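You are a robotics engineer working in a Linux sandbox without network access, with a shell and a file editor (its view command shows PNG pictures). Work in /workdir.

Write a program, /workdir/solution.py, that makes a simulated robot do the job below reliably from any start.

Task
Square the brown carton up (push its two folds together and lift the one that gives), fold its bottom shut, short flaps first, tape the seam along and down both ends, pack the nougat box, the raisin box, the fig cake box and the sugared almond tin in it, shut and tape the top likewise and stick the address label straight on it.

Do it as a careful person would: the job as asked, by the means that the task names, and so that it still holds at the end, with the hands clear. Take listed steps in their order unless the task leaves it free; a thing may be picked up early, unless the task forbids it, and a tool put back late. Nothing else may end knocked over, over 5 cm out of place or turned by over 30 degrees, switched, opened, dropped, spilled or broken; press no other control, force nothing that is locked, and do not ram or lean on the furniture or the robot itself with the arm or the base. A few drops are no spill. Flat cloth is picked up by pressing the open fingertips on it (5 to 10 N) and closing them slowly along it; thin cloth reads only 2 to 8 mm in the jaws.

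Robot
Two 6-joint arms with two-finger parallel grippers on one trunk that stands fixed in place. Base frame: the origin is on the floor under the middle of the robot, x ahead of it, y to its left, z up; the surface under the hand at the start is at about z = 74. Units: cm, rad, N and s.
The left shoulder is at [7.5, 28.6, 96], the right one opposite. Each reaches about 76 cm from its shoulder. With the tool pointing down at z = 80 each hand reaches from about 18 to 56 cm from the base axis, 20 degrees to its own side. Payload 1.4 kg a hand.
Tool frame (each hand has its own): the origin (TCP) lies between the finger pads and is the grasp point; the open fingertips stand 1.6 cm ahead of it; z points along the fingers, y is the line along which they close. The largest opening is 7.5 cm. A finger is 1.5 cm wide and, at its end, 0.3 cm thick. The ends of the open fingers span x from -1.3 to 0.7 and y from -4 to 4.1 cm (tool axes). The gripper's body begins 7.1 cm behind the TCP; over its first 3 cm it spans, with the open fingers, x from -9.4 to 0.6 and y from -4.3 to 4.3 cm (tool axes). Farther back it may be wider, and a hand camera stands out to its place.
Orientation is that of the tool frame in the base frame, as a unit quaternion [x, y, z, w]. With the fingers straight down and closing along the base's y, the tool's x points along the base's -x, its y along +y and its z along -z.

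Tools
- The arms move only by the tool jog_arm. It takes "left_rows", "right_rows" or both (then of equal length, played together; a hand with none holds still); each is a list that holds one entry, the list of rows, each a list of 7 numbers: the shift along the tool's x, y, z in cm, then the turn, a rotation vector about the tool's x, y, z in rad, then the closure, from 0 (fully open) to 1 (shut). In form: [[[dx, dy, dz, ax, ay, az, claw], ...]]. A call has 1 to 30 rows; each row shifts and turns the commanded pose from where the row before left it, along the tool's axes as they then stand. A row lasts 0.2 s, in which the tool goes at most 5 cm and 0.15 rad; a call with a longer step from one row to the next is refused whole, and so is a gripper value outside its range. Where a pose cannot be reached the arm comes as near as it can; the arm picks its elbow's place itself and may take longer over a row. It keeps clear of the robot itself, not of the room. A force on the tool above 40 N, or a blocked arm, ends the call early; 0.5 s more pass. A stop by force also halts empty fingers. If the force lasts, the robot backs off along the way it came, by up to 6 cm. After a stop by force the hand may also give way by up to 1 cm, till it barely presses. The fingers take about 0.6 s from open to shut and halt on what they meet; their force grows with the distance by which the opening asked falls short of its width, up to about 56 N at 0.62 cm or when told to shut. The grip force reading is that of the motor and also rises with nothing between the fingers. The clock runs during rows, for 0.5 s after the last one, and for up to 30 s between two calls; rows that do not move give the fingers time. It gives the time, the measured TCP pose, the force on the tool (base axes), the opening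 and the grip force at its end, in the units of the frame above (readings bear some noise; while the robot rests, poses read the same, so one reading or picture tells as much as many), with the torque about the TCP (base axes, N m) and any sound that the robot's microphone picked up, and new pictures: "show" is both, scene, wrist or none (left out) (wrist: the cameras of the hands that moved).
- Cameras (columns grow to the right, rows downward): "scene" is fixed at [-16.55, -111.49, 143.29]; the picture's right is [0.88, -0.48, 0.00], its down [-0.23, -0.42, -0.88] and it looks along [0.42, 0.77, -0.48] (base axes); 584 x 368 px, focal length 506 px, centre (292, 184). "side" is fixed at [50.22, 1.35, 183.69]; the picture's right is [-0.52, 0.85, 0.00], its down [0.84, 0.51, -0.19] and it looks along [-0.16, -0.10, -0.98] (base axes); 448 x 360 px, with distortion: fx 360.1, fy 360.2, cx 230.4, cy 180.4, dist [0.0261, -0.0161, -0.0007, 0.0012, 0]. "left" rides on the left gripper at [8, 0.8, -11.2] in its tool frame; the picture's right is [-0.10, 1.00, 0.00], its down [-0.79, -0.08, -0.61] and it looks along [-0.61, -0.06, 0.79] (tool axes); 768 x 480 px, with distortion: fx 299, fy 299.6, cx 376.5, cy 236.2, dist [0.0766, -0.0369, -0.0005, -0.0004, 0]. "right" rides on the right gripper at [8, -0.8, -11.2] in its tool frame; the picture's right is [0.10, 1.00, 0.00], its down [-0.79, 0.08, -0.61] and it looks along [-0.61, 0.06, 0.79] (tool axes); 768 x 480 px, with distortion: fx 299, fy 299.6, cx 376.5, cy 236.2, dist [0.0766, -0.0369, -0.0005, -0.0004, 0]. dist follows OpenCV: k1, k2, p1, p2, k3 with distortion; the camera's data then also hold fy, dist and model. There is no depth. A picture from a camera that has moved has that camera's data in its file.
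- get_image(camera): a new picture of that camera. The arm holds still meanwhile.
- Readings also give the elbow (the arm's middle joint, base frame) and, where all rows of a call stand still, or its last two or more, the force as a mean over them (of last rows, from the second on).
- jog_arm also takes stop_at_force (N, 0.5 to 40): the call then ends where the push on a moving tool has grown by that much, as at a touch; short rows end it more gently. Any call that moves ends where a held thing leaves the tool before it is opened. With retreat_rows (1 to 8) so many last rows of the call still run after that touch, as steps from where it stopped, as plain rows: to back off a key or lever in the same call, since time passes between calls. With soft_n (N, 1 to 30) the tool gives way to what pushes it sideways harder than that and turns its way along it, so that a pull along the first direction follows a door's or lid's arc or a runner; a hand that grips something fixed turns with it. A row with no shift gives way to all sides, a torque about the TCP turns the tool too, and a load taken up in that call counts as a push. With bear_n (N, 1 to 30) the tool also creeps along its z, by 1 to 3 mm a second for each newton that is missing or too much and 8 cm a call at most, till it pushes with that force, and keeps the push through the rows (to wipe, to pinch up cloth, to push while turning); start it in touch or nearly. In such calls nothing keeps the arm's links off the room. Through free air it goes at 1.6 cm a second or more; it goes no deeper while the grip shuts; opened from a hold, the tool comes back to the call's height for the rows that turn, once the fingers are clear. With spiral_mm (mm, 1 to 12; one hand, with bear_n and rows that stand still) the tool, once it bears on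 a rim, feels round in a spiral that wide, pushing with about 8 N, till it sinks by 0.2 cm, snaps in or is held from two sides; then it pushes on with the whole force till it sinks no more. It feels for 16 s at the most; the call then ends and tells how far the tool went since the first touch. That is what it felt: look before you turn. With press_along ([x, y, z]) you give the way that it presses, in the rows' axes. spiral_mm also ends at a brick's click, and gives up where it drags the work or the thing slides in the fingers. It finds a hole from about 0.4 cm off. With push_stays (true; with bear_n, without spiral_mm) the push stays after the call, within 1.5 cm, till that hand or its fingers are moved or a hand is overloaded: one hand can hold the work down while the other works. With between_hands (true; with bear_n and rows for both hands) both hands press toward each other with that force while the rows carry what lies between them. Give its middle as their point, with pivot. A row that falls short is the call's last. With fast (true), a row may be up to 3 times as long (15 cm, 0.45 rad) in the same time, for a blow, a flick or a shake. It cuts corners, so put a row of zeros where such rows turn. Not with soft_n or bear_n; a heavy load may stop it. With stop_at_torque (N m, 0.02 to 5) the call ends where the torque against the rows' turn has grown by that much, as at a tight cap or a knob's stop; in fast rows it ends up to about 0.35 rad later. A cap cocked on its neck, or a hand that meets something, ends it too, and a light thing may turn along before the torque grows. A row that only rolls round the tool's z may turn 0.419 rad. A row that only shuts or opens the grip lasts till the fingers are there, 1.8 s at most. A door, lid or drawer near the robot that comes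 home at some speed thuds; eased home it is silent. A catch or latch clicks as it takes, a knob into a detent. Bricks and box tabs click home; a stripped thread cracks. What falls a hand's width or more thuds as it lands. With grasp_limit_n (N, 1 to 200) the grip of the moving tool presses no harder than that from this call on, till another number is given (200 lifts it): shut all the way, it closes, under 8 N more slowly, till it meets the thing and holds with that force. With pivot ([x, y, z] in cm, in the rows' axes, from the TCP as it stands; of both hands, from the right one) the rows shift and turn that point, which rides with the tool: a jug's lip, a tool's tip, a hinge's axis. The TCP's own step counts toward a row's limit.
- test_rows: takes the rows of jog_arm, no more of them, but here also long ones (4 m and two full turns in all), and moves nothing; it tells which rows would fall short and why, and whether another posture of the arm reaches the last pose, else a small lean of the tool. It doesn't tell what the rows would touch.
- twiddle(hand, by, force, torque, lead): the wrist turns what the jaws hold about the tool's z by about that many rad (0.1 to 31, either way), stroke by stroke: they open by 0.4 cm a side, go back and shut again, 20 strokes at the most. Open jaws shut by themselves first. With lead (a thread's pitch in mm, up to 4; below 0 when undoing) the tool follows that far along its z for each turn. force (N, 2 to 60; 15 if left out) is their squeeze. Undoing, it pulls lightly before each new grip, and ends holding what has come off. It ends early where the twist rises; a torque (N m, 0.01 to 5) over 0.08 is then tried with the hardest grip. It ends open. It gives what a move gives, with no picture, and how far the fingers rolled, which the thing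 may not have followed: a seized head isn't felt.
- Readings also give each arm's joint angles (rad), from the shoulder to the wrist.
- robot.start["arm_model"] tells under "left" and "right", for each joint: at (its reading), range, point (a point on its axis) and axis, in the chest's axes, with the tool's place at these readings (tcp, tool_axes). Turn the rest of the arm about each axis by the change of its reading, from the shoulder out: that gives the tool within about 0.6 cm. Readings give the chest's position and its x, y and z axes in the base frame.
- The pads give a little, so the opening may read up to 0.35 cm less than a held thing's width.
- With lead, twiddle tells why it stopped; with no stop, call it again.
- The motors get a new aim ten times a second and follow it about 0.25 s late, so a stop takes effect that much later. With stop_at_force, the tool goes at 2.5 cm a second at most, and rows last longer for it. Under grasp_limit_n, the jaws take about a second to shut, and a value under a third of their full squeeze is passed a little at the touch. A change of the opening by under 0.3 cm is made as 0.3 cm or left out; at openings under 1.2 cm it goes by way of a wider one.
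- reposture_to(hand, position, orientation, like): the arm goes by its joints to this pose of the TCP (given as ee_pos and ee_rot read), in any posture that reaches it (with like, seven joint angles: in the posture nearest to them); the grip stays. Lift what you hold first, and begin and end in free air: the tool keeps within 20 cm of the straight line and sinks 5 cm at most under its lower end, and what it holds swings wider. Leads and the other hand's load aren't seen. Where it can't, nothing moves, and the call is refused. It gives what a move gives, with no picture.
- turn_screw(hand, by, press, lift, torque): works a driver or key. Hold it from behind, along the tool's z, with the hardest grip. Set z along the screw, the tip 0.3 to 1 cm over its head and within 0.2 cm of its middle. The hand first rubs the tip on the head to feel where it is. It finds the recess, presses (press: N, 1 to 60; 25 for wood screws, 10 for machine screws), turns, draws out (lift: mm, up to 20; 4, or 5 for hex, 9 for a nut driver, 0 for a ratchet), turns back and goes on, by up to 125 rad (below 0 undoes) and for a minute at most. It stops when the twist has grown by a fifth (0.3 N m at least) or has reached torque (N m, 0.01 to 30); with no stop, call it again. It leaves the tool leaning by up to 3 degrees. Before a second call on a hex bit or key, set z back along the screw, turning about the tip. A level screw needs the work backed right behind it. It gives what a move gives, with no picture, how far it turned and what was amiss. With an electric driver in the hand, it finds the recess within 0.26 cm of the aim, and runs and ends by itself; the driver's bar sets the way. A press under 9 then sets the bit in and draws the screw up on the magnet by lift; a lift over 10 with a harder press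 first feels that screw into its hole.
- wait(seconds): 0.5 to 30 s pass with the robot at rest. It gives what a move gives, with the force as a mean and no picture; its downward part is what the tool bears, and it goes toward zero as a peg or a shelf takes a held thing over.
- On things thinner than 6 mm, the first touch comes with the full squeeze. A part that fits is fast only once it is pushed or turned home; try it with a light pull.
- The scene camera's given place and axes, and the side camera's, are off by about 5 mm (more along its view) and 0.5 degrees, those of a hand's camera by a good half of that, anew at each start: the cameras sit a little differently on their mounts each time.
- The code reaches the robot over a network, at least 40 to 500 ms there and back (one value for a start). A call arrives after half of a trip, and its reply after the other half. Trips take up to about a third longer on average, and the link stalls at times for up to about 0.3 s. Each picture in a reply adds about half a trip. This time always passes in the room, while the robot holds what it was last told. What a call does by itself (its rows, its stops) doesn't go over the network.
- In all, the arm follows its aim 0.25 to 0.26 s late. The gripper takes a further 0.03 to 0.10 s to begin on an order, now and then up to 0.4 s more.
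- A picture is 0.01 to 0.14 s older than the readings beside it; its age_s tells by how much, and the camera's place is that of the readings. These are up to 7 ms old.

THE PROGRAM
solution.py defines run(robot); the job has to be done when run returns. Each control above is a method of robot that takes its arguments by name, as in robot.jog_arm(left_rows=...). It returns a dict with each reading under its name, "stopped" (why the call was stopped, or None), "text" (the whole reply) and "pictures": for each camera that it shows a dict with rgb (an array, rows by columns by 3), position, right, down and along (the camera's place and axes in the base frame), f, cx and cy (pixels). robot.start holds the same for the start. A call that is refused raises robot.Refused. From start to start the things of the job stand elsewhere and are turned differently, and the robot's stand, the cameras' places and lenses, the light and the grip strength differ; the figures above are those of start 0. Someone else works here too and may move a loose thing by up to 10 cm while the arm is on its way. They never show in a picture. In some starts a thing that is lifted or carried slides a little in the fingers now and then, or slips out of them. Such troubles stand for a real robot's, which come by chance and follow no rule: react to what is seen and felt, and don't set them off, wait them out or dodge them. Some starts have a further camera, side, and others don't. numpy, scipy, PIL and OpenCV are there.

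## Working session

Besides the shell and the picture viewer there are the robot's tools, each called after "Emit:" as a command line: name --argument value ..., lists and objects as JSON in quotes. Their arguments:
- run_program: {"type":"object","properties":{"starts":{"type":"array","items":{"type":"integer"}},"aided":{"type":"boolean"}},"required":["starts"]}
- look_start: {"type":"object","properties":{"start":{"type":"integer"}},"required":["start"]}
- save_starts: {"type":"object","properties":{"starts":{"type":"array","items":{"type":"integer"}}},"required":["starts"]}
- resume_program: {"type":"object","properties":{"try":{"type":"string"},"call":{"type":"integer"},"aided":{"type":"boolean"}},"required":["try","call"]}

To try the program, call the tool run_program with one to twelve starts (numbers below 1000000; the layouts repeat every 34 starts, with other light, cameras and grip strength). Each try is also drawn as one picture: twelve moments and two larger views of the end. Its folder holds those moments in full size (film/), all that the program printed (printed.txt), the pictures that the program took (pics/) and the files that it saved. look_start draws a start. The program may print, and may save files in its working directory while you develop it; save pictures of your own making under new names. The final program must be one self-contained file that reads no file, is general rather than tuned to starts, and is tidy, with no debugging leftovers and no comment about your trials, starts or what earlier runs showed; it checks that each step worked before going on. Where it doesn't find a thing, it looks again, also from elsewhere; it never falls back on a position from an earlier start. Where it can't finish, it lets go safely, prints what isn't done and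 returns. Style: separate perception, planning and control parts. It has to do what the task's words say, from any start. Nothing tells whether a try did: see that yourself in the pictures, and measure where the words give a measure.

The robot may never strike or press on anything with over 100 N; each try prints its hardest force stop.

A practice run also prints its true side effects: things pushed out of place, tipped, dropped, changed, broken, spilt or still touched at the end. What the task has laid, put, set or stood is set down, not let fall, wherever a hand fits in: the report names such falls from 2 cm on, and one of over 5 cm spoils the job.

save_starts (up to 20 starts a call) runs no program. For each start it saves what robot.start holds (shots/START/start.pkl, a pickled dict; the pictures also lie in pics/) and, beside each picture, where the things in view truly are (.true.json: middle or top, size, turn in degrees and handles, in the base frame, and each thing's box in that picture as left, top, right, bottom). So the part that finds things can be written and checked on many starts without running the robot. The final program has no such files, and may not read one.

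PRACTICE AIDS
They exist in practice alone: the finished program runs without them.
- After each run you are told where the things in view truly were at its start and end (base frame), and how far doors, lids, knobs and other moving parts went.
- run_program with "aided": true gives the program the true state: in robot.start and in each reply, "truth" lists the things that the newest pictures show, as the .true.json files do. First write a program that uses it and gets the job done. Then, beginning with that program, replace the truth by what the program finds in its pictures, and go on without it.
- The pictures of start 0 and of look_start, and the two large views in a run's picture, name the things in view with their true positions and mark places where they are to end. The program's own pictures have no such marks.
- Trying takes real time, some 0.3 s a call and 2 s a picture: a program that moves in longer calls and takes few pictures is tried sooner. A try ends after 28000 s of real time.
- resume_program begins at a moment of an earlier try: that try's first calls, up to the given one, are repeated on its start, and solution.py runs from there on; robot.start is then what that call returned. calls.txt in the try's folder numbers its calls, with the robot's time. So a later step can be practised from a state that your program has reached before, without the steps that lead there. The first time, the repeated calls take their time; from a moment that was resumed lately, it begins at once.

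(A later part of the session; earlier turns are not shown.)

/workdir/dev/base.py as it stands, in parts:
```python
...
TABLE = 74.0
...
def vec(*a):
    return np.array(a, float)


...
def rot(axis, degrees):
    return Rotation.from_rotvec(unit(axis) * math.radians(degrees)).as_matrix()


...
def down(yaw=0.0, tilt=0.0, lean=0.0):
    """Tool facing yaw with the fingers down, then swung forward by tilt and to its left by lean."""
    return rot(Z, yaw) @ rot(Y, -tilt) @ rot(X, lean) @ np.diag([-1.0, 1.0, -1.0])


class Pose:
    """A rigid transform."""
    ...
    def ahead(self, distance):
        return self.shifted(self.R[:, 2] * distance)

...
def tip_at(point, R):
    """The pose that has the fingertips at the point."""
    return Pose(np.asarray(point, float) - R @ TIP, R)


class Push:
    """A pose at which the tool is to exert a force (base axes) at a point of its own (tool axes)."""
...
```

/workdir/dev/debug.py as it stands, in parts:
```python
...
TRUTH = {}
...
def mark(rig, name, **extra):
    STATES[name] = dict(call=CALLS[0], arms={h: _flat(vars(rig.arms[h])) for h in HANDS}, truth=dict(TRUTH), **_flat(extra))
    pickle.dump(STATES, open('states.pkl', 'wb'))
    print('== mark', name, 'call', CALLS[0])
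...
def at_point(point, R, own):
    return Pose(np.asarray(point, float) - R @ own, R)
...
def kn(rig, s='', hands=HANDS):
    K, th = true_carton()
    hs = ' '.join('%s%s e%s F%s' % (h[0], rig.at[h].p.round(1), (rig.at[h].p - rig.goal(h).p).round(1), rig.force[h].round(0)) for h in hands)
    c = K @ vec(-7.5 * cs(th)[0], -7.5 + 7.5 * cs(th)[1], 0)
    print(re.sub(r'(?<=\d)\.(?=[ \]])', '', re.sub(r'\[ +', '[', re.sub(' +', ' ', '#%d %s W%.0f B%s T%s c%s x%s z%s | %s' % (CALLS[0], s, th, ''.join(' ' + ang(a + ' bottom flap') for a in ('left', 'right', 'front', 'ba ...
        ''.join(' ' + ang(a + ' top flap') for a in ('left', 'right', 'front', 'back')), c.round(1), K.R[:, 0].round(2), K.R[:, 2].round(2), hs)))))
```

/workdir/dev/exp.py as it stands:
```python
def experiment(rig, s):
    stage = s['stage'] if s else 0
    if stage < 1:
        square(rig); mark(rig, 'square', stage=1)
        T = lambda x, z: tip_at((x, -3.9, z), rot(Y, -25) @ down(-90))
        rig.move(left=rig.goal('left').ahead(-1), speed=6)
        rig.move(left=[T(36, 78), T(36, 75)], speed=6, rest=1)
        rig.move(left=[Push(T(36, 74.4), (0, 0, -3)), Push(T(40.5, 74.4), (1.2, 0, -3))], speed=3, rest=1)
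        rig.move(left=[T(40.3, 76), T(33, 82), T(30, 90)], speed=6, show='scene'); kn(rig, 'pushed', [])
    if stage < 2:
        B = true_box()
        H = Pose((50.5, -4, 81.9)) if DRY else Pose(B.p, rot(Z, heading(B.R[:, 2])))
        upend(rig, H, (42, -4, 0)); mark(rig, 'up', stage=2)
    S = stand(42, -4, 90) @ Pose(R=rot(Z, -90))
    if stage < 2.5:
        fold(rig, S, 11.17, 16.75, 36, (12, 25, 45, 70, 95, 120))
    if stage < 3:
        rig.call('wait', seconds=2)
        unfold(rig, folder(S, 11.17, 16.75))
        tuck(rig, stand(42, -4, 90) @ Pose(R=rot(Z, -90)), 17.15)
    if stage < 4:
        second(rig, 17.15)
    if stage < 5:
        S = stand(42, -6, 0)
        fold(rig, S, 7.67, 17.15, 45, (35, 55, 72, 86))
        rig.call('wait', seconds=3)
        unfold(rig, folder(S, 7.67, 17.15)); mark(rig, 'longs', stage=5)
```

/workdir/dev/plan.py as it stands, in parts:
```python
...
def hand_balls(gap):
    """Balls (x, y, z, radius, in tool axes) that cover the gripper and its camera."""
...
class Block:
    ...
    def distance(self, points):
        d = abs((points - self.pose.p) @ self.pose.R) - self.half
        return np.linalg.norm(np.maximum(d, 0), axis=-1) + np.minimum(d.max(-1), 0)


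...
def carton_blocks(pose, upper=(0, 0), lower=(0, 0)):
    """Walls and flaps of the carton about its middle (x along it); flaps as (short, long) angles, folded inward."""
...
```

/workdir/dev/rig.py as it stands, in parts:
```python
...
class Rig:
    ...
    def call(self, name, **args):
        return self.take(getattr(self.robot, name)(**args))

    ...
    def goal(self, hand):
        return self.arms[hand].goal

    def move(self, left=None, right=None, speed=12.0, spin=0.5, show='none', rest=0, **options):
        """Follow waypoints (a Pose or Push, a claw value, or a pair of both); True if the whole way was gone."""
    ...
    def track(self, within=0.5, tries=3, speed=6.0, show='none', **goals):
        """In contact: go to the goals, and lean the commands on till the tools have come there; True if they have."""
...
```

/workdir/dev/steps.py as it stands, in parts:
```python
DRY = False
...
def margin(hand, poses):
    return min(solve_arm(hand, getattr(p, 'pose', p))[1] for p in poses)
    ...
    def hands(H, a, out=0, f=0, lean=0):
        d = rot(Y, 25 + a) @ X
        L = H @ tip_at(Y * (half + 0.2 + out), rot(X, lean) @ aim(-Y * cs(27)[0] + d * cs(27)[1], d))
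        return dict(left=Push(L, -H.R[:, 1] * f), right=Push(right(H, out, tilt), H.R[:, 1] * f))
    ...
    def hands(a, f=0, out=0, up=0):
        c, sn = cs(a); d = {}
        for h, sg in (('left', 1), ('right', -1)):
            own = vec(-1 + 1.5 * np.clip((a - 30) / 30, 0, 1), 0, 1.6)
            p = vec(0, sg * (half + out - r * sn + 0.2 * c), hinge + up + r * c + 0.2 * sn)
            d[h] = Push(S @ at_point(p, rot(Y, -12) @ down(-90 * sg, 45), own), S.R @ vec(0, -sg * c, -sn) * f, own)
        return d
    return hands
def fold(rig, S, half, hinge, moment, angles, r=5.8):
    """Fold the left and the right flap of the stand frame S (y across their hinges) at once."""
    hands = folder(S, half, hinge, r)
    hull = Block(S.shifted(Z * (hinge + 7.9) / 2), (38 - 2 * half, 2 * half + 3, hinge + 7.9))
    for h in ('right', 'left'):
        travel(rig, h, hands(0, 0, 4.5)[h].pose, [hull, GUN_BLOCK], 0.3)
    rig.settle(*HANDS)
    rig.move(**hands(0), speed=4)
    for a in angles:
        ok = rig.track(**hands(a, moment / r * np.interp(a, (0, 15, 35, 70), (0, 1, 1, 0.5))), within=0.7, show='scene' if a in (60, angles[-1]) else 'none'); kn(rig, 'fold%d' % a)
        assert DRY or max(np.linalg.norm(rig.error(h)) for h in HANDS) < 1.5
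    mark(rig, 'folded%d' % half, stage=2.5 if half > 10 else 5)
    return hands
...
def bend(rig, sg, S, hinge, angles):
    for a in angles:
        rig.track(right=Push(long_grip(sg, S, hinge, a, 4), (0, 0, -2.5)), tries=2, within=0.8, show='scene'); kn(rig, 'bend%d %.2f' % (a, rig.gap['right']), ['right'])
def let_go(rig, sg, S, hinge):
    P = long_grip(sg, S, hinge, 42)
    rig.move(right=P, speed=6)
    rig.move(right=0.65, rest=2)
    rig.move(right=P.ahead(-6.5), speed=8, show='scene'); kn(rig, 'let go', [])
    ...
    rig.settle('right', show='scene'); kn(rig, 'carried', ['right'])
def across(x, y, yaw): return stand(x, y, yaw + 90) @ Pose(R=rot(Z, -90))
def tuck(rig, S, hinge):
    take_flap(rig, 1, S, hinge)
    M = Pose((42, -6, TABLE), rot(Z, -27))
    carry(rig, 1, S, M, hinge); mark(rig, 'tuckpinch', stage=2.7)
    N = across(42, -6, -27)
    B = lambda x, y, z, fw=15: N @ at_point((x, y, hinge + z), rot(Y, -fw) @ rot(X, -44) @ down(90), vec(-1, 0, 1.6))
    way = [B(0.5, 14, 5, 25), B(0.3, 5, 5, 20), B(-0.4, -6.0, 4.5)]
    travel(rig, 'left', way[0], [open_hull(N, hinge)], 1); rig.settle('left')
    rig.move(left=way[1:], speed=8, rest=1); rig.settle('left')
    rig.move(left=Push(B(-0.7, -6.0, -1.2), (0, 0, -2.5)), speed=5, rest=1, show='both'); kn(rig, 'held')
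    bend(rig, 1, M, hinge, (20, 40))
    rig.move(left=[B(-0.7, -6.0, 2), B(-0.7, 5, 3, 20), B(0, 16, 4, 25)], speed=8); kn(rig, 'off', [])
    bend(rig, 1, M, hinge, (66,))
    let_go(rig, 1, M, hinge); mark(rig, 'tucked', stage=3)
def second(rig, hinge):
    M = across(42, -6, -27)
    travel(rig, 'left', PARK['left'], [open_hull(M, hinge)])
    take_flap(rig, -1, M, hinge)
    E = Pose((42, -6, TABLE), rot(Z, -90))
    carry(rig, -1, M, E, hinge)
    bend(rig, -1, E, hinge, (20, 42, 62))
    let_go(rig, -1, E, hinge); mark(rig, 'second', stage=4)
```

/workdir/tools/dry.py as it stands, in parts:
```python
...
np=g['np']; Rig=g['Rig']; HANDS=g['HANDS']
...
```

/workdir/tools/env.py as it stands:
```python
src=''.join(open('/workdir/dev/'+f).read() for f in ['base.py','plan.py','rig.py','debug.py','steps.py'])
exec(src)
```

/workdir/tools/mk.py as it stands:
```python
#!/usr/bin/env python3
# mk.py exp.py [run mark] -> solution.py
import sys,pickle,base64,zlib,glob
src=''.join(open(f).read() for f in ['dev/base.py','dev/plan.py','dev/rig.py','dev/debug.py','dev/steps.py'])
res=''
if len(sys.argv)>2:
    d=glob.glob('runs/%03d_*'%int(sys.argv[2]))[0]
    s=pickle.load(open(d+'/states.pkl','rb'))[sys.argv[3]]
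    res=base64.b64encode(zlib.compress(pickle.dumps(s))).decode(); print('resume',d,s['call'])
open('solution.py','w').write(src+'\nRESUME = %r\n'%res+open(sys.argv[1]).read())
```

```bash
cd /workdir
cat > /tmp/s4.py <<'E'
exec(open('/workdir/tools/env.py').read())
def clear(P,blocks,gap):
    b=hand_balls(gap); c=P@b[:,:3]
    return min((k.distance(c)-b[:,3]).min() for k in blocks)
def G(sg,S,hinge,a,t,y,z=4.3,lead=4): return S@Pose((7.67*sg,y,hinge),rot(Y,-a*sg))@tip_at((0,0,z),rot(Y,-lead*sg)@down(90,t))
K=Pose((0,0,74+12.35),rot(Z,90)); bl=carton_blocks(K,(86,0)); S=Pose((0,0,74))
near=[b for b in bl if b.pose.p[0]<-7]; end=[b for b in bl if b.pose.p[1]<-10]
for t in (42,50,58,66):
    for y,z in ((-7.3,4.3),(-8.3,4.8)):
        print(t,y,'near',[round(clear(G(1,S,17.15,a,t,y,z),near,.3),1) for a in (45,55,65,75)],'end',[round(clear(G(1,S,17.15,a,t,y,z),end,.3),1) for a in (45,55,65,75)])
for hinge in (17.15,9.95):
  for t in (50,58,66):
    print(hinge,t,end=' ')
    for yaw in (20,0,-27):
        S=Pose((42,-4,TABLE),rot(Z,yaw)); print(yaw,np.round([margin('right',[G(1,S,hinge,a,t,-8.3).ahead(-b)]) for a,b in ((6,6),(6,0),(40,0),(40,6),(70,0))],2),end=' ')
    print()
    print('    second',end=' ')
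    for yaw in (0,-27,-60,-90,-110):
        S=Pose((42,-4,TABLE),rot(Z,yaw)); print(yaw,np.round([margin('right',[G(-1,S,hinge,a,t,-8.3,lead=0).ahead(-b)]) for a,b in ((0,6),(0,0),(40,6),(70,0))],2),end=' ')
    print()
E
python3 /tmp/s4.py
```

```text
42 -7.3 near [np.float64(-0.0), np.float64(-1.3), np.float64(-1.7), np.float64(-1.8)] end [np.float64(3.5), np.float64(2.6), np.float64(1.0), np.float64(-1.5)]
42 -8.3 near [np.float64(0.2), np.float64(-0.9), np.float64(-1.3), np.float64(-1.2)] end [np.float64(3.4), np.float64(2.5), np.float64(1.3), np.float64(-1.0)]
50 -7.3 near [np.float64(-0.1), np.float64(-1.6), np.float64(-1.7), np.float64(-1.4)] end [np.float64(3.3), np.float64(2.3), np.float64(1.0), np.float64(-0.7)]
50 -8.3 near [np.float64(0.1), np.float64(-1.1), np.float64(-1.4), np.float64(-1.2)] end [np.float64(3.2), np.float64(2.4), np.float64(1.3), np.float64(-0.0)]
58 -7.3 near [np.float64(0.1), np.float64(-0.8), np.float64(-0.8), np.float64(-1.3)] end [np.float64(3.0), np.float64(2.0), np.float64(0.9), np.float64(-0.4)]
58 -8.3 near [np.float64(0.8), np.float64(-0.1), np.float64(-1.2), np.float64(-1.4)] end [np.float64(3.0), np.float64(2.2), np.float64(1.2), np.float64(0.0)]
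66 -7.3 near [np.float64(1.4), np.float64(0.7), np.float64(-0.3), np.float64(-0.9)] end [np.float64(2.7), np.float64(1.8), np.float64(0.7), np.float64(-0.3)]
66 -8.3 near [np.float64(2.2), np.float64(0.7), np.float64(0.0), np.float64(-0.0)] end [np.float64(2.8), np.float64(2.1), np.float64(1.1), np.float64(0.1)]
17.15 50 20 [-0.42 -0.07  0.22 -0.02  0.34] 0 [0.38 0.65 0.68 0.55 0.34] -27 [0.9  0.97 0.49 0.42 0.17] 
    second 0 [ 0.31  0.65 -0.54 -1.04] -27 [0.76 0.7  0.46 0.2 ] -60 [0.83 0.81 0.5  0.33] -90 [0.6  0.77 0.54 0.21] -110 [-0.03  0.3   0.51  0.39] 
17.15 58 20 [-0.53 -0.28  0.05 -0.3   0.23] 0 [0.37 0.55 0.62 0.45 0.35] -27 [0.74 0.84 0.41 0.32 0.11] 
    second 0 [ 0.29  0.54 -0.46 -0.78] -27 [0.6  0.55 0.38 0.14] -60 [0.65 0.65 0.33 0.22] -90 [0.57 0.64 0.48 0.19] -110 [-0.02  0.35  0.4   0.44] 
17.15 66 20 [-0.68 -0.47 -0.24 -0.7  -0.1 ] 0 [0.31 0.39 0.44 0.3  0.36] -27 [0.58 0.71 0.35 0.25 0.01] 
    second 0 [ 0.22  0.39 -0.41 -0.64] -27 [0.43 0.41 0.3  0.16] -60 [0.47 0.51 0.17 0.13] -90 [0.43 0.51 0.44 0.2 ] -110 [-0.06  0.38  0.22  0.43] 
9.95 50 20 [-0.09  0.23  0.22 -0.02  0.34] 0 [ 0.55  0.7   0.65  0.55 -0.06] -27 [ 0.79  0.81  0.34  0.2  -0.29] 
    second 0 [ 0.58  0.69 -0.27 -0.9 ] -27 [0.5  0.48 0.47 0.2 ] -60 [0.58 0.61 0.28 0.15] -90 [ 0.72  0.77  0.34 -0.15] -110 [0.29 0.57 0.51 0.12] 
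9.95 58 20 [-0.4   0.11  0.05 -0.3   0.23] 0 [ 0.45  0.55  0.62  0.45 -0.03] -27 [ 0.68  0.71  0.28  0.13 -0.42] 
    second 0 [ 0.44  0.54 -0.22 -0.63] -27 [0.34 0.35 0.38 0.14] -60 [ 0.41  0.47  0.11 -0.14] -90 [ 0.57  0.64  0.3  -0.23] -110 [0.27 0.52 0.4  0.14] 
9.95 66 20 [-0.56 -0.15 -0.24 -0.7  -0.1 ] 0 [0.31 0.39 0.44 0.3  0.02] -27 [ 0.58  0.62  0.25  0.09 -0.51] 
    second 0 [ 0.25  0.39 -0.19 -0.5 ] -27 [0.18 0.22 0.3  0.16] -60 [ 0.25  0.34 -0.04 -0.4 ] -90 [ 0.43  0.51  0.29 -0.29] -110 [0.21 0.38 0.22 0.19] 
```

```bash
cd /workdir && python3 - <<'E'
s=open('dev/steps.py').read()
s=s.replace('''    bend(rig, 1, M, hinge, (66,))
    let_go(rig, 1, M, hinge); mark''','''    mark(rig, 'bent', stage=2.8)
    flatten(rig, 1, M, hinge); mark''')
s=s.replace('''def across(''','''def flatten(rig, sg, S, hinge):
    def state(a, lean, gap, r, force, up=0):
        own = vec(-0.25 + 0.5 * (a - 42) / 48, -sg * gap / 2, 1.6)
        p = Pose((7.67 * sg, -7.3, hinge + up), rot(Y, -a * sg)) @ vec(0.17 * sg, 0, r)
        return Push(S @ at_point(p, rot(Y, -lean * sg) @ down(90, 42), own), S.R @ vec(-0.2 * sg, 0, -1) * force, own), 1 - gap / 7.5
    for w in ((50, 38, 1.7, 4.4, 7), (62, 28, 3.2, 4.6, 8), (76, 18, 4, 4.8, 7), (88, 12, 4.2, 4.8, 7)):
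        rig.track(right=state(*w), tries=2, within=0.7, show='scene'); kn(rig, 'flat%d' % w[0], ['right'])
    rig.call('wait', seconds=3)
    rig.move(right=[state(*w) for w in ((70, 14, 4.2, 4.8, 3), (50, 14, 4.2, 4.8, 0, 0.5), (45, 14, 4.2, 4.8, 0, 4))], speed=6)
    rig.move(right=rig.goal('right').ahead(-4), show='scene'); kn(rig, 'let go', [])
def across(''')
s=s.replace("bend(rig, -1, E, hinge, (20, 42, 62))","bend(rig, -1, E, hinge, (20, 42, 56)); rig.call('wait', seconds=2)")
s=s.replace("def fold(rig, S, half, hinge, moment, angles, r=5.8):","def fold(rig, S, half, hinge, moment, angles, r=5.8, ahead=0):")
s=s.replace("""        ok = rig.track(**hands(a, moment / r * np.interp(a, (0, 15, 35, 70), (0, 1, 1, 0.5))), within""","""        at = lambda a: hands(a, moment / r * np.interp(a, (0, 15, 35, 70), (0, 1, 1, 0.5)) * (1 if half > 10 else np.interp(a, (25, 60), (0, 1.3))))
        ok = rig.track(left=at(a)['left'], right=at(a + ahead * (90 - a) / 90)['right'], within""")
open('dev/steps.py','w').write(s)
s=open('dev/exp.py').read()
s=s.replace("45, (35, 55, 72, 86))","45, (30, 50, 70, 87), ahead=40)")
s=s.replace("    if stage < 4:","    assert DRY or TRUTH['back bottom flap']['now'] > 35\n    if stage < 4:")
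open('dev/exp.py','w').write(s)
E
python3 tools/mk.py dev/exp.py 58 folded11; python3 tools/dry.py 8
```

```text
resume runs/058_start42 91
== mark tuckpinch call 97
DRY #104 tuck:872 experiment:904 apart 2.4
== mark bent call 104
== mark tucked call 111
== mark second call 123
== mark folded7 call 131
== mark longs call 133
dry time 105 s, calls 133
```

```bash
cd /workdir; ls; wc -l dev/*.py
```

```text
dev
pics
runs
shots
solution.py
start0
tools
view
  208 dev/base.py
  115 dev/debug.py
   28 dev/exp.py
   26 dev/exp2.py
   54 dev/exp_square.py
  158 dev/plan.py
  179 dev/rig.py
  222 dev/steps.py
  990 total
```

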